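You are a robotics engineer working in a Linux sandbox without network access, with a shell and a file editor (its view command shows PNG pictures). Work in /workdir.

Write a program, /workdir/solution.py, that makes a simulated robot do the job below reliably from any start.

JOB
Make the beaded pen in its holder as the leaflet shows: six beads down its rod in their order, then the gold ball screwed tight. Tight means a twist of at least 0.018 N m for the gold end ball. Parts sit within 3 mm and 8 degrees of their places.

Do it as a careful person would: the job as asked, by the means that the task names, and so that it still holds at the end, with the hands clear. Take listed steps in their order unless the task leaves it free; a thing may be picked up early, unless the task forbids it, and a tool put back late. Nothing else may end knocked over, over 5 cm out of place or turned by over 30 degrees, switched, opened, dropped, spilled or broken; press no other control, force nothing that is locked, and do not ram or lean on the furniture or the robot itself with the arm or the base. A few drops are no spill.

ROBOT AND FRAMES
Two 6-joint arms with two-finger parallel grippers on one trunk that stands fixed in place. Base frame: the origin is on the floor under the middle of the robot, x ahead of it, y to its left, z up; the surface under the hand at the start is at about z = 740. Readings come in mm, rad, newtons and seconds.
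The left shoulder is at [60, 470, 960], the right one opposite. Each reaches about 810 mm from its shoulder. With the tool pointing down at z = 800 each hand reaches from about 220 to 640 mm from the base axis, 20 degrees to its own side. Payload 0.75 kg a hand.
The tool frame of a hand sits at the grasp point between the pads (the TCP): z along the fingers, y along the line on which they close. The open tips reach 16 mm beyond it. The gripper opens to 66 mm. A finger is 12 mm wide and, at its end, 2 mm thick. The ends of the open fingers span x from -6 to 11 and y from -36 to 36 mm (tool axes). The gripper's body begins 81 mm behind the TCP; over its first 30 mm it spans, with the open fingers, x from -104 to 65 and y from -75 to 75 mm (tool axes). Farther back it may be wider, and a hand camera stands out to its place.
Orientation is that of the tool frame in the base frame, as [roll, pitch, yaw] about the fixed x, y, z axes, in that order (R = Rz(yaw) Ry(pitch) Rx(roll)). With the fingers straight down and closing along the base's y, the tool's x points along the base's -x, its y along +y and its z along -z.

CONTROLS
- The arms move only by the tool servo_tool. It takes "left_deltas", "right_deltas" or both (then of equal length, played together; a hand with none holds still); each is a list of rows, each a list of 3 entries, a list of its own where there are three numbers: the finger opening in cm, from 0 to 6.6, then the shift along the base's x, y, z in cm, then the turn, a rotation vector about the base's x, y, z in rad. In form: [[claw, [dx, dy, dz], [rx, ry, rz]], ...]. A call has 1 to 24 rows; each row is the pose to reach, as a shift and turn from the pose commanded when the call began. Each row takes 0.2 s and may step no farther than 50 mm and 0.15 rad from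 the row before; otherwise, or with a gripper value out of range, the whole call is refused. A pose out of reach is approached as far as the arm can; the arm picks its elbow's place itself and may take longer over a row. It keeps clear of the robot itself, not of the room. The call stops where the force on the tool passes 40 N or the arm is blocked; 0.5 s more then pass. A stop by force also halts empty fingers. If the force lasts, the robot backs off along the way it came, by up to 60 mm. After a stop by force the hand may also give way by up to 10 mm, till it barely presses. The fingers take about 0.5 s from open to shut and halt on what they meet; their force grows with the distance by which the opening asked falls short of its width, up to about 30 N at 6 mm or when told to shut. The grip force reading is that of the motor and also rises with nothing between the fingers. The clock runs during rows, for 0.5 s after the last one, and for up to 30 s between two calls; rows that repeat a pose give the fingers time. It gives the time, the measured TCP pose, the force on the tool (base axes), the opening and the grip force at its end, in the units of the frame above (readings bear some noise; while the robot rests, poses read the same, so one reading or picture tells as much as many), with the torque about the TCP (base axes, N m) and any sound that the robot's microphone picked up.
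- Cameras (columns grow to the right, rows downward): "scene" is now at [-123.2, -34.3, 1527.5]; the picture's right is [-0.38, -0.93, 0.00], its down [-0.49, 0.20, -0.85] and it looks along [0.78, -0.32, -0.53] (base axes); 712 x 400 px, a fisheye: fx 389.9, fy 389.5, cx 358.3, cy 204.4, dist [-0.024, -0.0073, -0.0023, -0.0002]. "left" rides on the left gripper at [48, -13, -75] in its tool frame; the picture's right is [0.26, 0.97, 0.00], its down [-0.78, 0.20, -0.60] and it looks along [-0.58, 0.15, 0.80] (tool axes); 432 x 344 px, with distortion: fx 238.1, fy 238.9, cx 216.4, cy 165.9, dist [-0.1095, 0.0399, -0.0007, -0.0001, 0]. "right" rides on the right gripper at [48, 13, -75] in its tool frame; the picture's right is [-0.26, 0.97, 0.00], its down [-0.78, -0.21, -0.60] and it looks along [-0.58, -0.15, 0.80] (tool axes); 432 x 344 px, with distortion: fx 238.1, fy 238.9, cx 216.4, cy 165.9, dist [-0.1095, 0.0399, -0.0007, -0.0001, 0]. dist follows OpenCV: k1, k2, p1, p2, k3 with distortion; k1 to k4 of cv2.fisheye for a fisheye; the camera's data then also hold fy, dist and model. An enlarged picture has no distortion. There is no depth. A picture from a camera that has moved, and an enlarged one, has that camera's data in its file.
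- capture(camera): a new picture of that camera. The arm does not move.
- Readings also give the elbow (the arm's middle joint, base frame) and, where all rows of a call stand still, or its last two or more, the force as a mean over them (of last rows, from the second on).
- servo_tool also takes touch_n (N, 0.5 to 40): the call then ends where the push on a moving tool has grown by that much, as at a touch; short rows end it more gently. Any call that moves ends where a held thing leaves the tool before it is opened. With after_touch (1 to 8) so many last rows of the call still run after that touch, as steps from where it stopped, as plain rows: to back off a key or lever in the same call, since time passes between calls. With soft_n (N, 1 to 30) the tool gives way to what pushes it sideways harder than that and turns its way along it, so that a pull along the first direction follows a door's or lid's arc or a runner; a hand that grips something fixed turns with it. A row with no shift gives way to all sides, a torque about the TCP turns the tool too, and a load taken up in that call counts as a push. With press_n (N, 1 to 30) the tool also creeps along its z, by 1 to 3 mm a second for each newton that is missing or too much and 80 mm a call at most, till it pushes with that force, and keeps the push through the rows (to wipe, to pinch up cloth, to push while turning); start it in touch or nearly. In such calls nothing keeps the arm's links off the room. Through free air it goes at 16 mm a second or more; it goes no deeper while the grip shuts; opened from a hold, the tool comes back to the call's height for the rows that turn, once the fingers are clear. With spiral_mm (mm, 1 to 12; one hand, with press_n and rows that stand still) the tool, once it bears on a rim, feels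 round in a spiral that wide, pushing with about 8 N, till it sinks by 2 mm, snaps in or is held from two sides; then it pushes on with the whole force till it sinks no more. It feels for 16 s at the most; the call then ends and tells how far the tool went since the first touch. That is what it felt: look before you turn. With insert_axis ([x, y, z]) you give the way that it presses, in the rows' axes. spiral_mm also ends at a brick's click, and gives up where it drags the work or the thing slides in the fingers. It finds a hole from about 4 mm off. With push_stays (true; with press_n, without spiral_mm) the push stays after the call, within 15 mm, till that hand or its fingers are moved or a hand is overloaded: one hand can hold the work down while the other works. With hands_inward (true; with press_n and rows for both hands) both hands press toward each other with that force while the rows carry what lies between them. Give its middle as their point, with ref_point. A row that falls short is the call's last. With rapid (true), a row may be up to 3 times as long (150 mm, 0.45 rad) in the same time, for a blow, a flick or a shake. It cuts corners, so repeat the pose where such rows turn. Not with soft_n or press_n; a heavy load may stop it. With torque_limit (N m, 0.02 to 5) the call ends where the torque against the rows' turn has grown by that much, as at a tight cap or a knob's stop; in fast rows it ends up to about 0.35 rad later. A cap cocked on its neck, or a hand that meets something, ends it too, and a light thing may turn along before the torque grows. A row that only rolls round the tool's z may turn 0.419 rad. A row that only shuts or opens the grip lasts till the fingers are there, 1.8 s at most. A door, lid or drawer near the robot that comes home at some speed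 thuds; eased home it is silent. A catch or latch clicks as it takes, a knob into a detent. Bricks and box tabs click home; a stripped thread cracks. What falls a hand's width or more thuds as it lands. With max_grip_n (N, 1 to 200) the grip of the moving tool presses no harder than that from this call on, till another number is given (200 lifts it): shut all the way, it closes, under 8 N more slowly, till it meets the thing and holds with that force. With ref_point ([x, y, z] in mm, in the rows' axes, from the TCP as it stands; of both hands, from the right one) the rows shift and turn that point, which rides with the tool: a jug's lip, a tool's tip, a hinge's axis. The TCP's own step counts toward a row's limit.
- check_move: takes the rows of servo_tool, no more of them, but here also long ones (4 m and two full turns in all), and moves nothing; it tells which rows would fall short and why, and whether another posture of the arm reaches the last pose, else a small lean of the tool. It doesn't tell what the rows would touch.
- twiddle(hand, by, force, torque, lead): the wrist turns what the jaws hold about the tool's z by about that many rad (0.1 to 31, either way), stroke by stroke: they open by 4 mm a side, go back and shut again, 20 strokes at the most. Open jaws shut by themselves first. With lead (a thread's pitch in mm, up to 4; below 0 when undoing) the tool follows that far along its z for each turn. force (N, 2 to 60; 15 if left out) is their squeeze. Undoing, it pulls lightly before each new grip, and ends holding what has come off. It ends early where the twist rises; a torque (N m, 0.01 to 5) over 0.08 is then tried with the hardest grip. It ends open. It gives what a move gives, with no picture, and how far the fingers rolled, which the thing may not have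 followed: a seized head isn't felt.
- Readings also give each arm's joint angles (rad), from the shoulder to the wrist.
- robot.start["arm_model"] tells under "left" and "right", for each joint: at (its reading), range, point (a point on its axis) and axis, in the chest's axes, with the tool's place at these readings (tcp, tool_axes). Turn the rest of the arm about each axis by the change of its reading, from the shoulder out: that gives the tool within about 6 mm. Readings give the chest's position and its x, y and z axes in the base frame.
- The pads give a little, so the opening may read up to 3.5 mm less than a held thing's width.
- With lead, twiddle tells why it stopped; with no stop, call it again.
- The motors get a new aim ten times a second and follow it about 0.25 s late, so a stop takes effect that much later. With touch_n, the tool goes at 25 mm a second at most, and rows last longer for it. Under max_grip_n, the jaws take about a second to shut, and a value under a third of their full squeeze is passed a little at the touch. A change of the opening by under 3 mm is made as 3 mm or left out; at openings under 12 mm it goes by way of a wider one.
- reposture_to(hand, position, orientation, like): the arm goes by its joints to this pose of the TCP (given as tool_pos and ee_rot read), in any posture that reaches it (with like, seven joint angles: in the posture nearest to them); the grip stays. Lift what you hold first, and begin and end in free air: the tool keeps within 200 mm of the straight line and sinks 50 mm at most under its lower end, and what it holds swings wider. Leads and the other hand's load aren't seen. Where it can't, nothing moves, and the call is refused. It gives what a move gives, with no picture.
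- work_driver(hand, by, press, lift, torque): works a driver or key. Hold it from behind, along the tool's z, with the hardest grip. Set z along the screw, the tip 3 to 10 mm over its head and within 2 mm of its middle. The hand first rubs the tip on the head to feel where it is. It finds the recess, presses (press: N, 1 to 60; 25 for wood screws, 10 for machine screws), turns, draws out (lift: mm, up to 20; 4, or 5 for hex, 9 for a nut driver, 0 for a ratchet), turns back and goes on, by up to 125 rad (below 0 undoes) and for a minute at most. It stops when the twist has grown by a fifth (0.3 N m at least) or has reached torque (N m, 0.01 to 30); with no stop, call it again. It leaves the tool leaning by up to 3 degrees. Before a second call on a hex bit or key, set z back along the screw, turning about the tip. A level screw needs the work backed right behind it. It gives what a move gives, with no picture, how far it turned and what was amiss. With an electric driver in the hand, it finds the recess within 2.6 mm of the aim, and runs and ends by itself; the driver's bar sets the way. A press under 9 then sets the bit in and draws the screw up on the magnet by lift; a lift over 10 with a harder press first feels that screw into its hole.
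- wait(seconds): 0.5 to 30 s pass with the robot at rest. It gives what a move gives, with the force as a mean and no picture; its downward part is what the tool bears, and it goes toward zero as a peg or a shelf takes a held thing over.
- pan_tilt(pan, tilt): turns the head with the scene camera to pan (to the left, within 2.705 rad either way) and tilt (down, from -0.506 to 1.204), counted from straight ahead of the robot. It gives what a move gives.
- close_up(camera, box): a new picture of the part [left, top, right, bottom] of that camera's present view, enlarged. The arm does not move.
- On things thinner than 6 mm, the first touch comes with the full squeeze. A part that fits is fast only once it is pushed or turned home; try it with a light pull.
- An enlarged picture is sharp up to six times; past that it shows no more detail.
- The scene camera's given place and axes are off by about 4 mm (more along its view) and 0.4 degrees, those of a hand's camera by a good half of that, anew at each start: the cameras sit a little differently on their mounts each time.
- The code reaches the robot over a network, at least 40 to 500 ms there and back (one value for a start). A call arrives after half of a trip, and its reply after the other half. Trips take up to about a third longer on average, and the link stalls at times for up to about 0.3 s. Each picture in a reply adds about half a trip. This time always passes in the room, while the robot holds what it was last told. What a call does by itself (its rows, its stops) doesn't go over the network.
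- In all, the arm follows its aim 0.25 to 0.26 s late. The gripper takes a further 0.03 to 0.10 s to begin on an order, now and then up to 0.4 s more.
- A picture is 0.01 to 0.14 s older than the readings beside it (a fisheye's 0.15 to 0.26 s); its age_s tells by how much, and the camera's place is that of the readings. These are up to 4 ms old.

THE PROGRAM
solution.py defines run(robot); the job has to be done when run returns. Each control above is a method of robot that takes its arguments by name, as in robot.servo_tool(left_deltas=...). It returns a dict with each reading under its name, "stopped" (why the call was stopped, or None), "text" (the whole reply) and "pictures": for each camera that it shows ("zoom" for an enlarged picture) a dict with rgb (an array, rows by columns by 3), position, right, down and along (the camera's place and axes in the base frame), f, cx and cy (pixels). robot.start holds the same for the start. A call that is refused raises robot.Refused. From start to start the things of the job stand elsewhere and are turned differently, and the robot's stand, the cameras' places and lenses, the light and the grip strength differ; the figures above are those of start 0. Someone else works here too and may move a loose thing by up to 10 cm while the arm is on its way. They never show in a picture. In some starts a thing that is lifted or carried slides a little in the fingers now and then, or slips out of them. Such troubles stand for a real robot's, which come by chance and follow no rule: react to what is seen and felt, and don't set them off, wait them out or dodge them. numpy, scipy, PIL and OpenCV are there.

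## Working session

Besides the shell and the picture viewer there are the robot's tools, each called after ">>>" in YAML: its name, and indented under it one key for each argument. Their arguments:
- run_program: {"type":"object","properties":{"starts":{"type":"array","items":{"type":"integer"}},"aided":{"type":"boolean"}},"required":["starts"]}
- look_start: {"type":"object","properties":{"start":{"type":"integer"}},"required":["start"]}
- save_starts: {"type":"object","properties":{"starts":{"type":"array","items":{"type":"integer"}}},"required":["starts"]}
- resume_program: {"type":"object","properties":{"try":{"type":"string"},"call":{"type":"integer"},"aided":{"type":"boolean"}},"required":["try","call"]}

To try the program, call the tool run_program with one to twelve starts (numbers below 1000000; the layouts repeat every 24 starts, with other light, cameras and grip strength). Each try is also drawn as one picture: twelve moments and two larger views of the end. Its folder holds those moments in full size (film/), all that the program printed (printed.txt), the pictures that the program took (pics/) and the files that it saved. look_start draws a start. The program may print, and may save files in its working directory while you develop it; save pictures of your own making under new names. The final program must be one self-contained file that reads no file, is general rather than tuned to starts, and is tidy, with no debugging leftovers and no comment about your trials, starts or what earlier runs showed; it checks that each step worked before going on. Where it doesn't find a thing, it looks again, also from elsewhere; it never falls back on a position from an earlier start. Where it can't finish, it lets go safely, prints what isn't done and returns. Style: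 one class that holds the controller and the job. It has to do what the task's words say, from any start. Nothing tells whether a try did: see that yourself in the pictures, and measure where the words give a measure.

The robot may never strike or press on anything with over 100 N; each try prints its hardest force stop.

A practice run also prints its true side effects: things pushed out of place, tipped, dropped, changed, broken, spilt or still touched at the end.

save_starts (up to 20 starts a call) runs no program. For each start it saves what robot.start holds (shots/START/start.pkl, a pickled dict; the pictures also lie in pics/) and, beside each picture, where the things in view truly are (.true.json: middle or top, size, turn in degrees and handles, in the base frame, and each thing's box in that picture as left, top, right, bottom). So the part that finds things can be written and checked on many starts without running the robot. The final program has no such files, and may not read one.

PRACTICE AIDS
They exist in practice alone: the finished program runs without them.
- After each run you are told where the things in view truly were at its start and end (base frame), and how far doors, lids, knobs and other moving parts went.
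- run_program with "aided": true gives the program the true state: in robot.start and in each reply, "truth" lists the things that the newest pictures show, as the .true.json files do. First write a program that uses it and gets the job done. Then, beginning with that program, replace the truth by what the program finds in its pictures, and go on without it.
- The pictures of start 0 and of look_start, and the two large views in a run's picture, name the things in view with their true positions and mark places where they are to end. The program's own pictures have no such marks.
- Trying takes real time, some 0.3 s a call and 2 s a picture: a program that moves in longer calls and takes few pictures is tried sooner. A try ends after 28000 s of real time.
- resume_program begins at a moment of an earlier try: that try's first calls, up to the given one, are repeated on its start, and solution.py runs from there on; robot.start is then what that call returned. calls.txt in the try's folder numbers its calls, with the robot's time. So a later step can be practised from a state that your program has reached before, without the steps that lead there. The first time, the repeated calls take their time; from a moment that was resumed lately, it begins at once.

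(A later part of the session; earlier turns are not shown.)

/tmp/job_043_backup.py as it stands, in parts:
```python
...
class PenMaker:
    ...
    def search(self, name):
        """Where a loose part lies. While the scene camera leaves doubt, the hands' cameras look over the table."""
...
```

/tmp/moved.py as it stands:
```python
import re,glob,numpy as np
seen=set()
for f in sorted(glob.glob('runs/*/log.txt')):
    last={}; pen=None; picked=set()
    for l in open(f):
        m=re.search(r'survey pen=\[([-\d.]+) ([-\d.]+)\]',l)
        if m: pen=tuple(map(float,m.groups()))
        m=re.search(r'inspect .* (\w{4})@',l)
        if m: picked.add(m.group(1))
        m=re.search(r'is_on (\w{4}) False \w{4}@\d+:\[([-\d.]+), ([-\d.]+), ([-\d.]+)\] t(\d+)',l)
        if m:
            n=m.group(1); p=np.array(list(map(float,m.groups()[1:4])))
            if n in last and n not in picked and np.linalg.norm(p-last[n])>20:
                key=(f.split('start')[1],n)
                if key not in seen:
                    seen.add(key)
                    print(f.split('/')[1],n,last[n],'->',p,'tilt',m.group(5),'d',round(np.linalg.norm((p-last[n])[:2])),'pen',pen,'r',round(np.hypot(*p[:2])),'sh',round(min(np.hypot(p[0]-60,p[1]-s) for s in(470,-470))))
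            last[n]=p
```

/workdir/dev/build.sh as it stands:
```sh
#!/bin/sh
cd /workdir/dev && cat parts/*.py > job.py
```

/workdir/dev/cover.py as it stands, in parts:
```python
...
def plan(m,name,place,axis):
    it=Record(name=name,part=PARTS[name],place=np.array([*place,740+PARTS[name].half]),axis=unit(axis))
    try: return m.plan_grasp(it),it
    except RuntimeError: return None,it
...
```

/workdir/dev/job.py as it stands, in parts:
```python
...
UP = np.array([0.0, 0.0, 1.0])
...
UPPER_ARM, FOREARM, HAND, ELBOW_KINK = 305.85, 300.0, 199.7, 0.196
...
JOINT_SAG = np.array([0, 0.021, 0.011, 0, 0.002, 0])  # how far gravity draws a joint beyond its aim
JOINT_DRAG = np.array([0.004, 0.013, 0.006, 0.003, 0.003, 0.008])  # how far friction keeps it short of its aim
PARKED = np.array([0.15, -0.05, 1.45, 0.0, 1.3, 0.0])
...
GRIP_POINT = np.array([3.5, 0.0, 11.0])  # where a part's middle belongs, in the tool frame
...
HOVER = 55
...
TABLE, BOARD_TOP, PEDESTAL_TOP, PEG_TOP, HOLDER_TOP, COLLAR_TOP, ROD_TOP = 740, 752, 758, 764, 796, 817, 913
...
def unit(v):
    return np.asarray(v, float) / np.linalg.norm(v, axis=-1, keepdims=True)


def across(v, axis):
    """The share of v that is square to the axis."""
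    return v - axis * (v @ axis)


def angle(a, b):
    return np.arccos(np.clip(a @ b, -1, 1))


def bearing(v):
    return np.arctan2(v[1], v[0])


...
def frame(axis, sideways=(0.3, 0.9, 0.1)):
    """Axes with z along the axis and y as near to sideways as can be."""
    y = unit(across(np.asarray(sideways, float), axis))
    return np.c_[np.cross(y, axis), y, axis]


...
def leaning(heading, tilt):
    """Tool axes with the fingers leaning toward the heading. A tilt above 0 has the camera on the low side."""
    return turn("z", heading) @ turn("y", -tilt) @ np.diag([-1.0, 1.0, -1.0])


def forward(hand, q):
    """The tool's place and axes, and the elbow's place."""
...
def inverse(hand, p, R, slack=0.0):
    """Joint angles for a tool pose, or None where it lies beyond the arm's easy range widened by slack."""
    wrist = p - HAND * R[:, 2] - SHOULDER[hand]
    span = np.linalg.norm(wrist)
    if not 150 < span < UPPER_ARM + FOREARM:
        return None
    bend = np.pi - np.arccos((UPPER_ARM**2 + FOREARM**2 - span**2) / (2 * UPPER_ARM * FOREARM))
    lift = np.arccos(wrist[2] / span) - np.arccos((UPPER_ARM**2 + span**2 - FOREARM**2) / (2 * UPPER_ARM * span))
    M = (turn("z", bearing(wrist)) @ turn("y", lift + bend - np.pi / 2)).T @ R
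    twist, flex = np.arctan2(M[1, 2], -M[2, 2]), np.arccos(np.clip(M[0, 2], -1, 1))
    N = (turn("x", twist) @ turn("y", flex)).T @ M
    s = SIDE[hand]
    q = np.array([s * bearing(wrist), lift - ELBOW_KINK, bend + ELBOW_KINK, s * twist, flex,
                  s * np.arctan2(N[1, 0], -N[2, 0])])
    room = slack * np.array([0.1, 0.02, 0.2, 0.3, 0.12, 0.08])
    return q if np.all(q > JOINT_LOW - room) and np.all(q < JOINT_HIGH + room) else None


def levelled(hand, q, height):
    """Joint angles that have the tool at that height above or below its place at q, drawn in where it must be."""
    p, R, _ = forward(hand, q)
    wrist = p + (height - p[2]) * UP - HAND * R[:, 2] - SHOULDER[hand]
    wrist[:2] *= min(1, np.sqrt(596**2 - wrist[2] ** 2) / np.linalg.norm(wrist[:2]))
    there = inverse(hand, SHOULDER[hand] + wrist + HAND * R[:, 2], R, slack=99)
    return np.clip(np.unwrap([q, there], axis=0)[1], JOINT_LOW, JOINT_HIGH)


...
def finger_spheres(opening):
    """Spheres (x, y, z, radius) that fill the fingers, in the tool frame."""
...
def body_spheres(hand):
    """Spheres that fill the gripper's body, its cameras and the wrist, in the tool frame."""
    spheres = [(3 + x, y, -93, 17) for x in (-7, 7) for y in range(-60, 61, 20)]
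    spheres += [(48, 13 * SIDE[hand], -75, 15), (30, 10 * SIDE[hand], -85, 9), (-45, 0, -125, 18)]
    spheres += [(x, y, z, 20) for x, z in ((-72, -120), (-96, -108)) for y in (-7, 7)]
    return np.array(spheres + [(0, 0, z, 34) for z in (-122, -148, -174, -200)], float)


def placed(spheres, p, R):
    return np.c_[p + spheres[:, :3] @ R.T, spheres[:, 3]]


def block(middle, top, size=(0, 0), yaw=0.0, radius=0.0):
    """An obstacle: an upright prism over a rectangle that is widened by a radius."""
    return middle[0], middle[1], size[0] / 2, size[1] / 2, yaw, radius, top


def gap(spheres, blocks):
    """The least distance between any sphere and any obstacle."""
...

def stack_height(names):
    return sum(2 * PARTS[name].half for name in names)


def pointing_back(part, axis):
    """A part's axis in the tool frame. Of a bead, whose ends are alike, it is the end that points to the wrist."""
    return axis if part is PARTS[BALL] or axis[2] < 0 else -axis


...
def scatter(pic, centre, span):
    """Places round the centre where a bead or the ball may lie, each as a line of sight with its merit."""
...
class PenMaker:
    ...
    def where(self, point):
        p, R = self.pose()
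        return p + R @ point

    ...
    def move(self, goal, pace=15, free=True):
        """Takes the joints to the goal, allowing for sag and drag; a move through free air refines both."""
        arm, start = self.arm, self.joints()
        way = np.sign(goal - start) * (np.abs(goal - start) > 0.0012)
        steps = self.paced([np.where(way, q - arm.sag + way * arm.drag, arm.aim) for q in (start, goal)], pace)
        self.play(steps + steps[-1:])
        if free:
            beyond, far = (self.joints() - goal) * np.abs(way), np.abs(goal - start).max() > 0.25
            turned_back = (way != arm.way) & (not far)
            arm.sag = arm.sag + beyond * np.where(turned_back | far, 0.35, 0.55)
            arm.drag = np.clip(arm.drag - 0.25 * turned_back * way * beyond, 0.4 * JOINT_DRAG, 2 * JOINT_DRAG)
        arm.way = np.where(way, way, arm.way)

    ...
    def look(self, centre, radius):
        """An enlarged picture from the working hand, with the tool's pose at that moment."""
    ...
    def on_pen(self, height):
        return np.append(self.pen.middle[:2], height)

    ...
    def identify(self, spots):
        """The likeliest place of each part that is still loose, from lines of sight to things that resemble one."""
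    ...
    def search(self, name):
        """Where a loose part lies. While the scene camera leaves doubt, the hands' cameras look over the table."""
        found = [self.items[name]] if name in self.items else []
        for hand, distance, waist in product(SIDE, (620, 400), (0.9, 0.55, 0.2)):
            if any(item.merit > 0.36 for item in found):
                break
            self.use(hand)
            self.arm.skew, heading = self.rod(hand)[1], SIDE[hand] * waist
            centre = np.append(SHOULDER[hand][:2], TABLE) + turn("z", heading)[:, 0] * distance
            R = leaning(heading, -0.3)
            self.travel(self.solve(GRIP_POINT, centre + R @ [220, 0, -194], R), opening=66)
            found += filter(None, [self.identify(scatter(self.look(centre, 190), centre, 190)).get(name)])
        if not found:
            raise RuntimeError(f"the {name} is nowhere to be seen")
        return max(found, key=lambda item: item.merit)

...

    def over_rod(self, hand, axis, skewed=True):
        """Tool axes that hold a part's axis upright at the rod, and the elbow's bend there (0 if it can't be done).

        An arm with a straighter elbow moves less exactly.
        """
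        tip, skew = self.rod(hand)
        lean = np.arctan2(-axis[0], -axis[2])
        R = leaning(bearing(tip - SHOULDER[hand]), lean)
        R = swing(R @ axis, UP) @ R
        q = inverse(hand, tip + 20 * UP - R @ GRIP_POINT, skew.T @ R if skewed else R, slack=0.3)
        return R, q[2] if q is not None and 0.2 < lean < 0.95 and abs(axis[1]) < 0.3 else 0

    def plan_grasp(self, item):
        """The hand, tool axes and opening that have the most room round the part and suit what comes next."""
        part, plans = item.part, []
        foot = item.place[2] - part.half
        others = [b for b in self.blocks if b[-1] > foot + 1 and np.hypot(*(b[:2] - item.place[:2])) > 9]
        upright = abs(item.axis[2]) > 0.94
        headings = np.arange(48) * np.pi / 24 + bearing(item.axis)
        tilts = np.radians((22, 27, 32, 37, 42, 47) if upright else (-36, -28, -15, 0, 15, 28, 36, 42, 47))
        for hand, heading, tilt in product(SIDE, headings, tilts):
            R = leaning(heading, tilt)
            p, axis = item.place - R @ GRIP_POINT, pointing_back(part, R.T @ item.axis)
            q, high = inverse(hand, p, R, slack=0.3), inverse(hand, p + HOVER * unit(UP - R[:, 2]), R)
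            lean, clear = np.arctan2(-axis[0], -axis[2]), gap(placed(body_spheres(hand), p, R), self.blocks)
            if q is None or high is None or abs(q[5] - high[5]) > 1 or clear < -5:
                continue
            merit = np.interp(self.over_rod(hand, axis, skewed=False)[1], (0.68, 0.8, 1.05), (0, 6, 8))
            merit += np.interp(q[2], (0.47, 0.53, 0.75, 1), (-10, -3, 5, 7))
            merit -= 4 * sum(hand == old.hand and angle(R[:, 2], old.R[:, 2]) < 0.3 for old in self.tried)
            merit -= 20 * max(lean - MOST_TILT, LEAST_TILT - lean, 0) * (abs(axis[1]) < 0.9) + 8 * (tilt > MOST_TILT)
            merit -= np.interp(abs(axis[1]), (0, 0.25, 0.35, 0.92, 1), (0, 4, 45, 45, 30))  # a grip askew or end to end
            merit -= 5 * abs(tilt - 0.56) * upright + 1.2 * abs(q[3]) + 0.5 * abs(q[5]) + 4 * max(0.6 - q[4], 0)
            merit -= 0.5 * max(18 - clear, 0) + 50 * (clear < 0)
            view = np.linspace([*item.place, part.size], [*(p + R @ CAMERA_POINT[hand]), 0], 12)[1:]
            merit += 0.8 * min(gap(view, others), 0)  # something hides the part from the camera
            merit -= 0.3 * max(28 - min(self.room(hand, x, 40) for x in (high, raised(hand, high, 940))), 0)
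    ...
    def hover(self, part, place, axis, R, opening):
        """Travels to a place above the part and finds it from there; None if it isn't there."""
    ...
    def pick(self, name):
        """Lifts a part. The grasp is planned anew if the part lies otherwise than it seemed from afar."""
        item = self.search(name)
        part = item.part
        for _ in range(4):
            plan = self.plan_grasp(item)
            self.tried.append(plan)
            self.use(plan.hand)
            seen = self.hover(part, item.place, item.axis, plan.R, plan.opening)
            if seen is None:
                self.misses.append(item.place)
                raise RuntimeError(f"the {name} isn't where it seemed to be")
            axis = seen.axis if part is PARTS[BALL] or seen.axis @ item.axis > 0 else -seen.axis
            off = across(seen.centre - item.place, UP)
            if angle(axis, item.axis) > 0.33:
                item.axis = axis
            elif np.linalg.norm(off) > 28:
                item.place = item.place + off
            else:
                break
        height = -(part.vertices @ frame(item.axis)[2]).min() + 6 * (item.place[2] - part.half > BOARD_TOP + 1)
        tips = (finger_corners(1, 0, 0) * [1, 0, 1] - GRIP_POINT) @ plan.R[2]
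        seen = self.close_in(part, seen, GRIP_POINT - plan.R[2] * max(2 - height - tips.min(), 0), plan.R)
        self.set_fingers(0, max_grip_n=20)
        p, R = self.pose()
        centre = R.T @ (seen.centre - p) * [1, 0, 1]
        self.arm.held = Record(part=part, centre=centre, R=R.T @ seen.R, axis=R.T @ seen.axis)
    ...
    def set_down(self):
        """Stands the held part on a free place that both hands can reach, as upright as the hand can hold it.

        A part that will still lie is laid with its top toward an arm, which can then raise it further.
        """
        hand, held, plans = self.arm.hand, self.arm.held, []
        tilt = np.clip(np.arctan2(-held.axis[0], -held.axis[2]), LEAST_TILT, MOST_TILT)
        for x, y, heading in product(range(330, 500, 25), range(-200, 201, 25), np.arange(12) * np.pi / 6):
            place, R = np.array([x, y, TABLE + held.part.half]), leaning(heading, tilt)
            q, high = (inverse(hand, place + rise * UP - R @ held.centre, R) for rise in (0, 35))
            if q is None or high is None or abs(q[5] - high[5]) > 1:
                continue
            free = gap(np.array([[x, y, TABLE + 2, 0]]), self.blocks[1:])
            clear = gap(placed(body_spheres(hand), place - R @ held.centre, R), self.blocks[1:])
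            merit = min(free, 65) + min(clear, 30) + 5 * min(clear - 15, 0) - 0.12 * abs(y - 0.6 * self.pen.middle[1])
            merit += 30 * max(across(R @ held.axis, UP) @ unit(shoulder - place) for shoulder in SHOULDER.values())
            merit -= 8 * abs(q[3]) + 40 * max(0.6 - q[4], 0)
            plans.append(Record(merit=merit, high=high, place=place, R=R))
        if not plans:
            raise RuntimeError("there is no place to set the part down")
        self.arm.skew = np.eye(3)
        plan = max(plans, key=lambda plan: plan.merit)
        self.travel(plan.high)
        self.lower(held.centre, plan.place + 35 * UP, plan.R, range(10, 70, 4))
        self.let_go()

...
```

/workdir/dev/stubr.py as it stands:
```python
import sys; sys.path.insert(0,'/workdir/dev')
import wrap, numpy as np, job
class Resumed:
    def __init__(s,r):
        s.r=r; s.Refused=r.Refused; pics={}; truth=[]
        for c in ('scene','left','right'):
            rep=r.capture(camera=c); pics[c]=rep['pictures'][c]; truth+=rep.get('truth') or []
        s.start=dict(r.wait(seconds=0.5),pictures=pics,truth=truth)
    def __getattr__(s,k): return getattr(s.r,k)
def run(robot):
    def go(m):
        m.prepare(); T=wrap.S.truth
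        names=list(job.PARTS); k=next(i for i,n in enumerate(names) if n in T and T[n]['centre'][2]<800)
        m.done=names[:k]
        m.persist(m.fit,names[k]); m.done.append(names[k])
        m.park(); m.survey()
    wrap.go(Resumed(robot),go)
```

```bash
cd /workdir && python3 - <<'E'
import re
def sub(path,a,b):
    s=open(path).read(); assert s.count(a)==1,(a,s.count(a)); open(path,'w').write(s.replace(a,b))
H,J='dev/parts/1_head.py','dev/parts/3_job.py'
sub(H,"""JOINT_DRAG = np""","""SAG_SPREAD = np.array([0.008, 0.016, 0.022, 0.015, 0.015, 0.03])  # beyond this it isn't sag: the hand has met something
JOINT_DRAG = np""")
sub(H,"np.array([0.1, 0.02, 0.2, 0.3, 0.12, 0.08])","np.array([0.1, 0.03, 0.2, 0.3, 0.12, 0.08])")
sub(H,'''def block(middle''','''def limb_spheres(hand, q):
    """Spheres that fill the forearm and the hand without its fingers, in the base frame."""
    p, R, elbow = forward(hand, q)
    return np.vstack([placed(body_spheres(hand), p, R), np.linspace([*(p - HAND * R[:, 2]), 30], [*elbow, 30], 10)])


def block(middle''')
sub(J,"""            arm.sag = arm.sag + beyond * np.where(turned_back | far, 0.35, 0.55)
""","""            sag = arm.sag + beyond * np.where(turned_back | far, 0.35, 0.55)
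            arm.sag = np.clip(sag, JOINT_SAG - SAG_SPREAD, JOINT_SAG + SAG_SPREAD)
""")
sub(J,"""            found += filter(None, [self.identify(scatter(self.look(centre, 190), centre, 190)).get(name)])
""","""            items = self.identify(scatter(self.look(centre, 190), centre, 190))
            if name in items:
                items[name].place = items[name].place + common_shift(items, self.items)
                found.append(items[name])
""")
sub(H,'''def stack_height(''','''def common_shift(items, mapped):
    """The level shift that takes one camera's places for the parts to those of the map."""
    shifts = [across(mapped[name].place - item.place, UP) for name, item in items.items() if name in mapped]
    return np.median([shift for shift in shifts if np.linalg.norm(shift) < 35] or [np.zeros(3)], axis=0)


def stack_height(''')
sub(J,"""        headings = np.arange(48) * np.pi / 24 + bearing(item.axis)
        tilts = np.radians((22, 27, 32, 37, 42, 47) if upright else (-36, -28, -15, 0, 15, 28, 36, 42, 47))
""","""        headings = np.arange(72) * np.pi / 36 + bearing(item.axis)
        tilts = np.radians(((22, 27, 32, 37) if upright else (-36, -28, -15, 0, 15, 28, 36)) + (42, 47, 51, 55))
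""")
sub(J,"""            lean, clear = np.arctan2(-axis[0], -axis[2]), gap(placed(body_spheres(hand), p, R), self.blocks)
            if q is None or high is None or abs(q[5] - high[5]) > 1 or clear < -5:
                continue
""","""            if q is None or high is None or abs(q[5] - high[5]) > 1:
                continue
            lean, clear = np.arctan2(-axis[0], -axis[2]), gap(limb_spheres(hand, q), self.blocks)
            if clear < -8:
                continue
""")
sub(J,"""            off = across(seen.centre - item.place, UP)
            if angle(axis, item.axis) > 0.33:
                item.axis = axis
            elif np.linalg.norm(off) > 28:
""","""            off = across(seen.centre - item.place, UP)
            q = inverse(plan.hand, item.place + off - plan.R @ GRIP_POINT, plan.R, slack=0.5)
            if angle(axis, item.axis) > 0.33:
                item.axis = axis
            elif np.linalg.norm(off) > 28 or q is None:
""")
E
sh dev/build.sh; awk 'length>120' dev/job.py; cd dev && OMP_NUM_THREADS=1 python3 moved.py job 12
```

```text
1164 cases 269 far
23 s
no plan 22 body<0 0 body<8 3 fore<0 0 fore<8 0 q1>1.17 39
2 0 [585.  21. 748.] pen [525.0, 10.0] sh 690 l h-75 t42 q1=1.20 q2=0.74 gaps=[ 32. 116.  27.]
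2 0 [629.  35. 748.] pen [525.0, 10.0] sh 717 l h-45 t42 q1=1.19 q2=0.76 gaps=[12. 91. 27.]
2 0 [640.  24. 748.] pen [525.0, 10.0] sh 732 None
2 0 [652.  47. 748.] pen [525.0, 10.0] sh 728 l h-35 t47 q1=1.20 q2=0.78 gaps=[14. 92. 19.]
2 3 [674.  34. 751.] pen [525.0, 10.0] sh 753 None
2 3 [682.  30. 751.] pen [525.0, 10.0] sh 762 None
2 3 [597.  25. 751.] pen [525.0, 10.0] sh 698 l h-70 t42 q1=1.20 q2=0.73 gaps=[ 27. 115.  30.]
2 3 [690.  66. 751.] pen [525.0, 10.0] sh 748 None
2 3 [628.  18. 751.] pen [525.0, 10.0] sh 726 l h-55 t55 q1=1.19 q2=0.88 gaps=[ 12. 107.   9.]
2 3 [671.  41. 751.] pen [525.0, 10.0] sh 747 None
2 3 [669.  45. 751.] pen [525.0, 10.0] sh 742 None
2 3 [648.  11. 751.] pen [525.0, 10.0] sh 745 None
3 3 [671.  54. 751.] pen [525.0, 60.0] sh 740 None
3 3 [655.  52. 751.] pen [525.0, 60.0] sh 727 l h-50 t51 q1=1.20 q2=0.81 gaps=[ 6. 81. 16.]
3 3 [663.  52. 751.] pen [525.0, 60.0] sh 733 None
3 3 [583.  38. 751.] pen [525.0, 60.0] sh 678 r h55 t51 q1=1.19 q2=0.83 gaps=[ 33. 120.  16.]
4 5 [627.  18. 748.] pen [475.0, -40.0] sh 725 l h-35 t47 q1=1.19 q2=0.81 gaps=[ 43. 106.  19.]
4 5 [602. -13. 748.] pen [475.0, -40.0] sh 708 r h40 t37 q1=1.19 q2=0.71 gaps=[17. 28. 35.]
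6 0 [615. -39. 748.] pen [475.0, -40.0] sh 703 r h60 t42 q1=1.17 q2=0.79 gaps=[ 32. 106.  27.]
6 0 [675. -99. 748.] pen [475.0, -40.0] sh 718 r h30 t42 q1=1.19 q2=0.75 gaps=[ 83. 119.  27.]
6 1 [629.   7. 747.] pen [475.0, -40.0] sh 733 None
6 1 [589. -14. 747.] pen [475.0, -40.0] sh 698 l h-50 t42 q1=1.19 q2=0.75 gaps=[ 17. 102.  26.]
6 1 [596. -13. 747.] pen [475.0, -40.0] sh 705 r h40 t37 q1=1.17 q2=0.76 gaps=[15. 27. 34.]
6 1 [600.   2. 747.] pen [475.0, -40.0] sh 715 l h-40 t42 q1=1.17 q2=0.79 gaps=[ 25. 101.  26.]
7 1 [609.  -1. 747.] pen [475.0, -140.0] sh 722 l h-50 t47 q1=1.19 q2=0.81 gaps=[128. 224.  18.]
7 1 [641.  36. 747.] pen [475.0, -140.0] sh 725 l h-35 t47 q1=1.19 q2=0.81 gaps=[150. 232.  18.]
7 1 [600. -18. 747.] pen [475.0, -140.0] sh 704 r h20 t42 q1=1.17 q2=0.80 gaps=[39. 27. 26.]
10 0 [526.  -2. 748.] pen [475.0, 10.0] sh 660 r h95 t42 q1=1.19 q2=0.75 gaps=[ 27. 131.  27.]
10 1 [663.  51. 747.] pen [475.0, 10.0] sh 734 None
10 1 [539.   6. 747.] pen [475.0, 10.0] sh 667 r h85 t42 q1=1.17 q2=0.80 gaps=[ 34. 119.  26.]
10 1 [596.  12. 747.] pen [475.0, 10.0] sh 705 l h-60 t42 q1=1.17 q2=0.79 gaps=[ 18. 100.  26.]
10 5 [531.   9. 748.] pen [475.0, 10.0] sh 659 l h-95 t42 q1=1.20 q2=0.74 gaps=[ 21. 113.  27.]
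12 0 [668. -54. 748.] pen [475.0, -40.0] sh 737 None
12 0 [623. -18. 748.] pen [475.0, -40.0] sh 722 r h50 t47 q1=1.18 q2=0.81 gaps=[20. 75. 19.]
12 0 [659. -58. 748.] pen [475.0, -40.0] sh 727 r h35 t47 q1=1.19 q2=0.79 gaps=[52. 89. 19.]
12 0 [656. -49. 748.] pen [475.0, -40.0] sh 730 r h45 t51 q1=1.20 q2=0.82 gaps=[ 49. 109.  13.]
12 0 [674. -86. 748.] pen [475.0, -40.0] sh 724 r h30 t47 q1=1.18 q2=0.83 gaps=[ 71. 107.  19.]
13 5 [673.  61. 748.] pen [475.0, -40.0] sh 737 None
13 5 [652.  44. 748.] pen [475.0, -40.0] sh 729 l h-45 t51 q1=1.19 q2=0.84 gaps=[ 92. 167.  13.]
13 5 [650.  35. 748.] pen [475.0, -40.0] sh 734 None
13 5 [667.  20. 748.] pen [475.0, -40.0] sh 756 None
14 6 [586.  64. 748.] pen [525.0, 110.0] sh 664 l h-85 t55 q1=1.19 q2=0.89 gaps=[ 2. 91.  6.]
14 6 [634.  98. 748.] pen [525.0, 110.0] sh 684 l h-70 t42 q1=1.19 q2=0.76 gaps=[13. 92. 27.]
17 0 [682. -95. 748.] pen [475.0, 60.0] sh 726 r h30 t47 q1=1.19 q2=0.80 gaps=[146. 212.  19.]
17 0 [649. -43. 748.] pen [475.0, 60.0] sh 728 r h35 t47 q1=1.20 q2=0.79 gaps=[ 91. 165.  19.]
17 3 [626.   1. 751.] pen [475.0, 60.0] sh 735 None
17 3 [665.  53. 751.] pen [475.0, 60.0] sh 735 None
17 3 [631.  31. 751.] pen [475.0, 60.0] sh 720 l h-35 t42 q1=1.20 q2=0.73 gaps=[31. 35. 30.]
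18 1 [658.  77. 747.] pen [475.0, 10.0] sh 715 l h-35 t42 q1=1.18 q2=0.79 gaps=[ 74. 130.  26.]
18 1 [650.  23. 747.] pen [475.0, 10.0] sh 740 None
18 1 [694.  18. 747.] pen [475.0, 10.0] sh 778 None
18 1 [648.  34. 747.] pen [475.0, 10.0] sh 732 None
20 1 [651.  61. 747.] pen [475.0, -40.0] sh 719 l h-35 t42 q1=1.20 q2=0.75 gaps=[ 92. 159.  26.]
20 5 [683. 145. 748.] pen [475.0, -40.0] sh 702 l h-5 t42 q1=1.17 q2=0.79 gaps=[151. 169.  27.]
20 5 [689. 111. 748.] pen [475.0, -40.0] sh 724 l h-20 t47 q1=1.19 q2=0.80 gaps=[136. 175.  19.]
23 3 [614. -11. 751.] pen [475.0, -40.0] sh 720 r h40 t42 q1=1.19 q2=0.74 gaps=[23. 37. 30.]
23 3 [674.  37. 751.] pen [475.0, -40.0] sh 751 None
23 3 [679.  31. 751.] pen [475.0, -40.0] sh 759 None
23 5 [633. -20. 748.] pen [475.0, -40.0] sh 729 r h25 t55 q1=1.19 q2=0.88 gaps=[ 4. 11.  6.]
23 5 [632. -28. 748.] pen [475.0, -40.0] sh 723 r h50 t47 q1=1.19 q2=0.79 gaps=[29. 79. 19.]
23 5 [627. -30. 748.] pen [475.0, -40.0] sh 718 r h45 t42 q1=1.19 q2=0.75 gaps=[29. 64. 27.]
```

```bash
cd /workdir && cat > /tmp/shift.py <<'E'
import re,glob,numpy as np
V=lambda s:np.array(list(map(float,s.split())))
rows=[]
for f in sorted(glob.glob('runs/03[0-3]*/log.txt')+glob.glob('runs/04[0-7]*/log.txt')):
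    rod={};skew={};pen=None;hand=None;items={};want=None;name=None
    for l in open(f):
        m=re.search(r'survey pen=\[(.*?)\]',l)
        if m:
            pen=V(m.group(1)); items={n:V(p) for n,p in re.findall(r'(\w{3}[\w ])\[([-\d ]+)\]\d',l)}
        m=re.search(r'> find_rod (\w)',l)
        if m: hand=m.group(1)
        m=re.search(r'= find_rod \[(.*?)\] skew=\[(.*?)\]',l)
        if m: rod[hand]=V(m.group(1))[:2]-pen; skew[hand]=V(m.group(2))
        m=re.search(r'> pick \w (\w{4})',l)
        if m: name=m.group(1); first=True
        if '= identify' in l: first=False
        m=re.search(r'= plan_grasp (\w)\w+ heading=(-?\d+) radial=(-?\d+) tilt=(-?\d+)',l)
        if m: want=(m.group(1),int(m.group(2)),int(m.group(3))) if first else None; first=False
        m=re.search(r'recog #\d+ (\w{4}) d=\[(.*?)\].*axis=\[(.*?)\]',l)
        if m and want:
            d=V(m.group(2)); ax=V(m.group(3))
            if want[0] in rod and np.linalg.norm(d[:2])<35 and name in items and np.abs(ax).max()<15:
                sh=min(np.hypot(items[name][0]-60,items[name][1]-s) for s in(470,-470))
                rows.append([*d,*rod[want[0]],np.linalg.norm(items[name][:2]-pen),abs((want[1]-want[2]+180)%360-180),sh,*ax,*skew[want[0]][:2],name=='gold'])
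            want=None
a=np.array(rows); print(len(a))
for label,k in (('all',a[:,5]>0),('near pen',a[:,5]<150),('far out',a[:,7]>600),('radial',a[:,6]<30),('oblique',a[:,6]>=30)):
    b=a[k]; n=lambda v:np.percentile(np.linalg.norm(v,axis=1),[50,90,100]).round(1)
    c=b[b[:,12]==0]; pred=np.c_[-c[:,11],c[:,10]]
    print(label,len(b),'raw',n(b[:,:2]),'minus rod',n(b[:,:2]-b[:,3:5]),'minus .7',n(b[:,:2]-.7*b[:,3:5]),'| axis raw',n(c[:,8:10]),'minus skew',n(c[:,8:10]-pred))
E
python3 /tmp/shift.py
```

```text
356
all 356 raw [ 8.4 16.4 24. ] minus rod [ 5.2 11.  19.1] minus .7 [ 5.6 11.  19.9] | axis raw [2.7 4.3 6.9] minus skew [1.7 3.  8.6]
near pen 158 raw [ 8.6 16.4 22.5] minus rod [ 4.8 10.3 15.8] minus .7 [ 5.5 10.6 16.3] | axis raw [2.6 4.3 5.1] minus skew [1.5 2.8 5.2]
far out 74 raw [ 8.9 17.3 22.5] minus rod [ 4.3  8.2 13.4] minus .7 [ 5.1 10.5 15.6] | axis raw [2.4 4.3 5.2] minus skew [1.1 2.3 4.8]
radial 136 raw [ 7.8 13.6 22.5] minus rod [ 3.9  6.7 12.6] minus .7 [ 3.8  7.5 15.6] | axis raw [2.3 4.4 5.2] minus skew [1.3 2.3 3.1]
oblique 220 raw [ 8.8 17.3 24. ] minus rod [ 7.  12.  19.1] minus .7 [ 7.  12.  19.9] | axis raw [2.8 4.3 6.9] minus skew [1.9 3.6 8.6]
```

```bash
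cd /workdir && python3 - <<'E'
def sub(path,a,b):
    s=open(path).read(); assert s.count(a)==1,(a,s.count(a)); open(path,'w').write(s.replace(a,b))
H,J='dev/parts/1_head.py','dev/parts/3_job.py'
sub(J,'''        p, R, _ = forward(hand, q)
        return gap(placed(np.vstack([finger_spheres(opening), body_spheres(hand)]), p, R), self.blocks)
''','''        p, R, _ = forward(hand, q)
        spheres = np.vstack([finger_spheres(opening), body_spheres(hand)])
        return gap(placed(spheres, p - self.misreading(hand), R), self.blocks)
''')
sub(J,'''    def over_rod(self''','''    def misreading(self, hand):
        """How far that arm's readings put things from where the map has them, as it showed at the rod."""
        return across(self.rod(hand)[0] - self.on_pen(ROD_TOP), UP)

    def over_rod(self''')
sub(J,'''            R = leaning(heading, tilt)
            p, axis = item.place - R @ GRIP_POINT, pointing_back(part, R.T @ item.axis)
            q, high = inverse(hand, p, R, slack=0.3), inverse(hand, p + HOVER * unit(UP - R[:, 2]), R)
''','''            R, shift = leaning(heading, tilt), self.misreading(hand)
            p, axis = item.place - R @ GRIP_POINT, pointing_back(part, R.T @ item.axis)
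            q, high = inverse(hand, p + shift, R, slack=0.3), inverse(hand, p + shift + HOVER * unit(UP - R[:, 2]), R)
''')
sub(J,"gap(limb_spheres(hand, q), self.blocks)","gap(limb_spheres(hand, q) - [*shift, 0], self.blocks)")
sub(J,"merit += np.interp(q[2], (0.47, 0.53, 0.75, 1), (-10, -3, 5, 7))","merit += np.interp(q[2], (0.47, 0.53, 0.75, 1), (-10, -3, 5, 7)) - 100 * max(q[1] - 1.16, 0)")
sub(J,'''            seen = self.hover(part, item.place, item.axis, plan.R, plan.opening)
''','''            place = item.place + self.misreading(plan.hand)
            seen = self.hover(part, place, item.axis, plan.R, plan.opening)
''')
sub(J,'''            off = across(seen.centre - item.place, UP)
            q = inverse(plan.hand, item.place + off - plan.R @ GRIP_POINT, plan.R, slack=0.5)
''','''            off = across(seen.centre - place, UP)
            q = inverse(plan.hand, place + off - plan.R @ GRIP_POINT, plan.R, slack=0.5)
''')
E
sh dev/build.sh; awk 'length>120' dev/job.py; cd dev && OMP_NUM_THREADS=1 python3 moved.py job 12 | head -3; cd ..; cp dev/stubr.py solution.py
```

```text
1164 cases 269 far
26 s
no plan 22 body<0 0 body<8 3 fore<0 0 fore<8 0 q1>1.17 31
```

>>> resume_program:
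  try: "043_start223"
  call: 192
  aided: true

```text
start 223: the program ran to its end; ended at 454 s after 164 calls; force stops 0; side effects: none; picture: runs/049_start223/film.png
truly, at the start (base frame, mm): white round bead middle [559.0, -213.0, 748.0], turned -66.0 degrees; teal faceted bead middle [567.0, 53.0, 747.0], turned -125.0 degrees; black flat bead middle [427.0, -262.0, 763.0], turned -64.0 degrees; pink ribbed bead middle [599.0, -107.0, 751.0], turned -178.0 degrees; yellow flat bead middle [364.0, -262.0, 763.0], turned -64.0 degrees; purple round bead middle [380.0, 165.0, 748.0], turned 60.0 degrees; gold end ball middle [455.0, 162.0, 748.0], turned -90.0 degrees; bead board middle [475.0, 45.0, 752.0], turned -90.0 degrees; blue faceted bead middle [503.0, 72.0, 765.0], turned -90.0 degrees; pink pen blank middle [475.0, -140.0, 829.0], turned -90.0 degrees; red round bead middle [412.0, -359.0, 766.0], turned -64.0 degrees; green ribbed bead middle [451.0, -310.0, 769.0], turned -64.0 degrees; bead board middle [413.0, -298.0, 752.0], turned -64.0 degrees
truly, at the end (base frame, mm): white round bead middle [475.0, -140.0, 825.0], turned -121.0 degrees; teal faceted bead middle [475.0, -140.0, 841.0], turned -5.0 degrees; black flat bead middle [475.0, -140.0, 854.0], turned -164.0 degrees; pink ribbed bead middle [475.0, -140.0, 869.0], turned -78.0 degrees; yellow flat bead middle [362.0, -264.0, 763.0], turned -63.0 degrees; red round bead middle [412.0, -360.0, 766.0], turned -63.0 degrees; white supply box middle [550.0, 360.0, 767.0], turned -87.0 degrees; green ribbed bead middle [449.0, -310.0, 769.0], turned -63.0 degrees; bead board middle [412.0, -299.0, 752.0], turned -63.0 degrees; pink pen blank middle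 [475.0, -140.0, 829.0], turned -90.0 degrees; brown supply box middle [560.0, -640.0, 767.0], turned -94.0 degrees
Setback: the pink ribbed bead is out of reach
Setback: the pink ribbed bead is out of reach
Setback: the pink ribbed bead is out of reach
Setback: the pink ribbed bead is out of reach
Setback: the right arm stopped short: stopped in row 23 (right hand): the held thing left the tool; the commanded pose is now the measured one
calls 160 t 450 cpu 59
```

>>> resume_program:
  try: "043_start218"
  call: 48
  aided: true

```text
start 218: the program ran to its end; ended at 261 s after 110 calls; force stops 0; side effects: none; picture: runs/050_start218/film.png
truly, at the start (base frame, mm): white round bead middle [574.0, 86.0, 748.0], turned -33.0 degrees; teal faceted bead middle [415.0, 234.0, 747.0], turned 158.0 degrees; black flat bead middle [533.0, -155.0, 763.0], turned -64.0 degrees; pink ribbed bead middle [651.0, 104.0, 751.0], turned 24.0 degrees; yellow flat bead middle [470.0, -155.0, 763.0], turned -64.0 degrees; purple round bead middle [478.0, 60.0, 748.0], turned -136.0 degrees; gold end ball middle [412.0, 198.0, 748.0], turned -9.0 degrees; pink pen blank middle [525.0, 10.0, 829.0], turned -90.0 degrees; bead board middle [525.0, 195.0, 752.0], turned -90.0 degrees; blue faceted bead middle [553.0, 222.0, 765.0], turned -90.0 degrees; red round bead middle [519.0, -252.0, 766.0], turned -64.0 degrees; bead board middle [520.0, -191.0, 752.0], turned -64.0 degrees; green ribbed bead middle [557.0, -203.0, 769.0], turned -64.0 degrees
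truly, at the end (base frame, mm): white round bead middle [525.0, 10.0, 825.0], turned -13.0 degrees; black flat bead middle [533.0, -155.0, 763.0], turned -64.0 degrees; pink ribbed bead middle [651.0, 104.0, 751.0], turned 24.0 degrees; yellow flat bead middle [470.0, -155.0, 763.0], turned -64.0 degrees; purple round bead middle [478.0, 60.0, 748.0], turned -136.0 degrees; white supply box middle [600.0, 510.0, 767.0], turned -87.0 degrees; brown supply box middle [610.0, -490.0, 767.0], turned -94.0 degrees; red round bead middle [519.0, -252.0, 766.0], turned -64.0 degrees; green ribbed bead middle [557.0, -203.0, 769.0], turned -64.0 degrees; bead board middle [525.0, 195.0, 752.0], turned -90.0 degrees; bead board middle [520.0, -191.0, 752.0], turned -64.0 degrees
Setback: the white round bead isn't where it seemed to be
calls 106 t 254 cpu 34
```

```bash
cd /workdir && grep -v "= move" runs/049_start223/log.txt | awk '/> put_on/{f=1} f' | cut -c1-240 | sed -n 1,110p
```

```text
  25  262.4 > put_on r pink ribbed bead
  29  265.5  = survey pen=[464.0 -144.0] boards=[([466.0, 42.0], 0), ([406.0, -304.0], 28)] purp[371 161 748]0.86 gree[442 -314 768]0.80 blue[494 68 766]0.79 red [405 -364 766]0.78 pink[629 -20 750]0.69 yell[357 -268 763]0.69 gold[446 157 7
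  29  265.5  = is_on pink False pink@29:[639.0, -17.0, 751.0] t0 y-175
  29  265.5  > pick r pink ribbed bead
  29  265.5   > search r pink ribbed bead
  29  265.5   RAISE RuntimeError('the pink ribbed bead is out of reach')
  29  265.5  RAISE RuntimeError('the pink ribbed bead is out of reach')
  29  265.5 > clear_hand r
  29  265.5 > put_on r pink ribbed bead
  31  265.5  = survey pen=[464.0 -144.0] boards=[([466.0, 42.0], 0), ([406.0, -304.0], 28)] purp[371 161 748]0.86 gree[442 -314 768]0.79 blue[494 68 766]0.79 red [405 -364 766]0.78 yell[357 -269 763]0.70 gold[446 157 748]0.62 pink[629 -20 7
  31  265.5  = is_on pink False pink@31:[639.0, -17.0, 751.0] t0 y-175
  31  265.5  > pick r pink ribbed bead
  31  265.5   > search r pink ribbed bead
  34  277.1    = identify blue[511 72 760]0.79 pink[646 -14 750]0.68 purp[383 163 748]0.57 gree[460 -315 762]0.46 gold[456 163 748]0.42
  34  277.1   RAISE RuntimeError('the pink ribbed bead is out of reach')
  34  277.1  RAISE RuntimeError('the pink ribbed bead is out of reach')
  34  277.1 > clear_hand l
  36  281.5 > put_on l pink ribbed bead
  38  281.5  = survey pen=[464.0 -144.0] boards=[([466.0, 42.0], 0), ([406.0, -304.0], 28)] purp[372 161 748]0.86 gree[442 -314 768]0.80 blue[494 68 766]0.80 red [405 -364 766]0.78 yell[357 -269 763]0.69 gold[446 157 748]0.61 pink[631 -20 7
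  38  281.5  = is_on pink False pink@38:[639.0, -17.0, 751.0] t0 y-175
  38  281.5  > pick l pink ribbed bead
  38  281.5   > search l pink ribbed bead
  41  289.0    = identify blue[510 73 760]0.78 pink[645 -14 750]0.65 purp[383 165 748]0.58 gree[460 -315 762]0.46 gold[456 163 748]0.44
  41  289.0   RAISE RuntimeError('the pink ribbed bead is out of reach')
  41  289.0  RAISE RuntimeError('the pink ribbed bead is out of reach')
  41  289.0 > clear_hand l
  43  293.2 > put_on l pink ribbed bead
  45  293.2  = survey pen=[464.0 -144.0] boards=[([466.0, 42.0], 0), ([406.0, -304.0], 28)] purp[372 161 748]0.85 blue[494 68 766]0.79 red [405 -364 766]0.78 gree[442 -314 768]0.78 yell[357 -268 763]0.68 gold[446 157 748]0.59
  45  293.2  = is_on pink False pink@45:[639.0, -17.0, 751.0] t0 y-175
  45  293.2  > pick l pink ribbed bead
  45  293.2   > search l pink ribbed bead
  48  300.5    = identify blue[507 73 760]0.77 pink[645 -13 750]0.64 purp[383 164 748]0.58 gree[460 -315 762]0.42 gold[456 163 748]0.42
  48  300.5   RAISE RuntimeError('the pink ribbed bead is out of reach')
  48  300.5  RAISE RuntimeError('the pink ribbed bead is out of reach')
  48  300.5 > clear_hand l
  50  304.7 > put_on l pink ribbed bead
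  52  304.7  = survey pen=[464.0 -144.0] boards=[([466.0, 42.0], 0), ([406.0, -304.0], 28)] purp[371 161 748]0.85 blue[494 68 766]0.79 gree[442 -314 768]0.79 red [405 -364 766]0.77 yell[357 -269 763]0.70 gold[446 157 748]0.61
  52  304.7  = is_on pink False pink@52:[639.0, -17.0, 751.0] t0 y-175
  52  304.7  > pick l pink ribbed bead
  52  304.7   > search l pink ribbed bead
  55  311.9    = identify blue[511 72 760]0.74 purp[383 165 748]0.58 gree[457 -314 762]0.44 gold[456 163 748]0.42 pink[646 -14 750]0.34
  58  315.3    = identify gold[457 162 748]0.55 blue[508 73 760]0.52
  64  322.7    = identify purp[383 167 748]0.83 blue[514 70 760]0.68 gold[459 164 748]0.65
  67  325.7    = identify purp[384 167 748]0.85 blue[511 71 760]0.65 gold[458 165 748]0.59
  75  335.6    = identify blue[514 72 760]0.76 pink[648 -26 750]0.58 gold[463 157 748]0.56
  75  335.6   = plan_grasp right heading=50 radial=38 tilt=55 op=38.1 merit=-18.3
  78  341.5   recog #3 pink d=[0.2 2.1 2.3] tool=[19.1 -0.2 62.1] axis=[0.9 -0.6]+ sc=0.71 hole=0.63 0.2s
  78  341.5   > close_in r pink . [3.5 0.0 11.0] R
  80  343.2    track #4 pink d=[-0.0 1.1 -0.4] tool=[16.3 0.7 23.3] axis=[0.2 -1.6]+ sc=0.69 hole=0.00 0.1s
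  82  344.5    track #5 pink d=[0.0 -0.0 -0.2] tool=[4.0 1.1 11.7] axis=[-0.6 -2.4]+ sc=0.69 hole=0.00 0.1s
  83  346.0   = set_fingers 0 -> 23.5 F=[-4.1 -3.3 3.2] M=0.015
  83  346.0   > lift r
  86  348.8   track #6 pink d=[0.8 1.0 -0.2] tool=[4.1 0.0 11.9] axis=[-0.0 -0.5]+ sc=0.81 hole=0.00 0.1s
  86  348.8   recog #7 pink d=[0.9 1.0 -0.2] tool=[4.1 0.0 11.9] axis=[-0.4 -0.2]+ sc=0.80 hole=0.00 1.5s
  86  348.8   = inspect c=[4.1 0.0 11.9] lean=54.5 side=-0.3 op=23.5 pink@86:[638.0, -18.0, 787.0] t0 y-175
  86  348.8  > set_down r
  87  356.2   STOPPED stopped in row 23 (right hand): the held thing left the tool [-1.1, 0.5, -0.7] [0.0, -0.04, 0.01] 65.9 [0.4, -0.3, -0.6] [0.02, 0.03, 0.02] 0.0
  87  356.2   RAISE RuntimeError('the right arm stopped short: stopped in row 23 (right hand): the held thing left the tool; the commanded pose is now the measured one')
  87  356.2  RAISE RuntimeError('the right arm stopped short: stopped in row 23 (right hand): the held thing left the tool; the commanded pose is now the measured one')
  87  356.2 > clear_hand r
  89  358.0  = set_fingers 38.1 -> 38.1 F=[-3.4 -4.4 -0.6] M=-0.016
  92  362.9 > put_on r pink ribbed bead
  94  362.9  = survey pen=[464.0 -144.0] boards=[([466.0, 42.0], 0), ([406.0, -304.0], 28)] purp[371 161 748]0.86 gree[442 -314 768]0.79 red [405 -364 766]0.78 blue[494 68 766]0.77 pink[362 47 750]0.72 yell[357 -269 763]0.69 gold[446 157 74
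  94  362.9  = is_on pink False pink@94:[369.0, 51.0, 751.0] t68 y-65
  94  362.9  > pick r pink ribbed bead
  94  362.9   > search r pink ribbed bead
  94  362.9   = plan_grasp right heading=60 radial=60 tilt=27 op=38.1 merit=25.3
  97  372.8   recog #8 pink d=[-4.4 0.3 2.5] tool=[16.9 1.9 65.6] axis=[61.3 -18.6]+ sc=0.78 hole=0.00 1.6s
  97  372.8   = plan_grasp left heading=-20 radial=-54 tilt=-15 op=38.1 merit=19.2
 102  385.3   recog #9 pink d=[7.0 4.2 1.4] tool=[-11.5 4.1 55.2] axis=[50.8 -17.1]+ sc=0.62 hole=0.38 1.4s
 102  385.3   > close_in l pink . [3.5 0.0 11.0] R
 106  390.2    track #10 pink d=[0.0 0.0 0.2] tool=[-1.7 -0.9 27.3] axis=[46.5 -17.0]+ sc=0.57 hole=0.29 0.1s
 113  396.7    track #11 pink d=[-0.2 -0.2 -0.5] tool=[2.5 -2.4 9.1] axis=[48.8 -18.6]+ sc=0.59 hole=0.44 0.1s
 120  402.6    track #12 pink d=[0.1 -0.1 0.1] tool=[3.5 -1.3 9.3] axis=[44.9 -19.6]+ sc=0.59 hole=0.43 0.1s
 121  404.1   = set_fingers 0 -> 21.9 F=[-5.2 6.3 2.8] M=-0.001
 121  404.1   > lift l
 124  407.2   track #13 pink d=[-1.0 0.4 0.9] tool=[3.1 0.1 9.1] axis=[44.7 -18.2]+ sc=0.53 hole=0.30 0.1s
 124  407.2   recog #14 pink d=[-1.1 0.4 1.0] tool=[3.2 0.1 8.9] axis=[62.2 -15.4]+ sc=0.81 hole=0.00 1.4s
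 124  407.2   = inspect c=[3.2 0.1 8.9] lean=52.3 side=1.9 op=21.9 pink@124:[368.0, 52.0, 787.0] t68 y-65
 124  407.2  > thread l
 126  413.8   > find_rod l [464.0 -144.0 913.0] 35
 128  414.9    rod #15 merit=1.98 d=[10.2 4.9 0.0]
 130  417.0    rod #16 NONE
 132  419.1    rod #17 merit=2.03 d=[9.2 6.3 0.6]
 132  419.1    locate [474.3 -139.2 912.7] d=[10.3 4.8 -0.3] axis=[0.3 0.7] misfit=0.3
 133  420.8   = find_rod [474.5 -138.8 912.8] skew=[0.7 -0.3 0.0]
 133  420.8   > align l [474.5 -138.8 912.8]
 140  427.7    track #18 pink d=[0.1 -0.1 -0.1] tool=[3.2 0.1 9.1] axis=[-0.4 -1.0]+ sc=0.78 hole=0.00 0.1s
 140  427.7    recog #19 pink d=[0.1 -0.1 -0.0] tool=[3.2 0.1 9.1] axis=[-0.4 -1.0]+ sc=0.77 hole=0.00 1.4s
 140  427.7    = inspect c=[3.2 0.1 9.1] lean=52.1 side=1.2 op=21.9 pink@140:[477.0, -137.0, 924.0] t1 y-78
 140  427.7    rod #20 merit=1.74 d=[0.2 1.5 -1.8]
 140  427.7   = align tip=[475.0 -137.5 911.0] off=[1.2 1.2 2.7] elbow=0.775 pink@140:[475.0, -139.0, 829.0] t1 y-90 pink@140:[477.0, -137.0, 924.0] t1 y-78
 146  436.0   > lower l [11.5 -0.1 15.5] [475.0 -137.5 911.0] R [3.0 12.0 21.0 30.0]
 150  441.1   = lower went=[-1.7 0.7 -34.2] F=[1.2 -2.7 2.2] tip=[474.2 -138.2 878.6]
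 151  441.1   track #21 pink d=[0.1 -0.1 -0.0] tool=[3.1 0.1 9.2] axis=[-0.3 -0.4]+ sc=0.81 hole=0.00 0.1s
 151  441.1   recog #22 pink d=[0.1 -0.2 -0.0] tool=[3.1 0.1 9.3] axis=[-0.1 -0.1]+ sc=0.80 hole=0.00 1.4s
 151  441.1   = inspect c=[3.1 0.1 9.2] lean=52.0 side=1.2 op=21.9 pink@151:[474.0, -138.0, 887.0] t1 y-78
 151  441.1   = is_caught True went=[-1.7 0.5 -34.2]
 153  444.8   = set_fingers 38.1 -> 38.1 F=[2.9 -4.2 -0.4] M=-0.005
 157  449.7  = survey pen=[464.0 -144.0] boards=[([466.0, 42.0], 0), ([406.0, -304.0], 28)] purp[371 161 748]0.85 gree[442 -314 768]0.79 red [405 -364 766]0.78 blue[494 68 766]0.78 yell[357 -269 763]0.69 gold[446 157 748]0.61 pink[576 -170 
 158  449.7  = is_on pink True pink@158:[475.0, -140.0, 869.0] t0 y-78
 160  449.7 = survey pen=[464.0 -144.0] boards=[([466.0, 42.0], 0), ([406.0, -304.0], 28)] purp[371 161 748]0.86 gree[442 -314 768]0.80 red [405 -364 766]0.78 blue[494 68 766]0.77 yell[357 -269 763]0.70 gold[446 157 748]0.62
```

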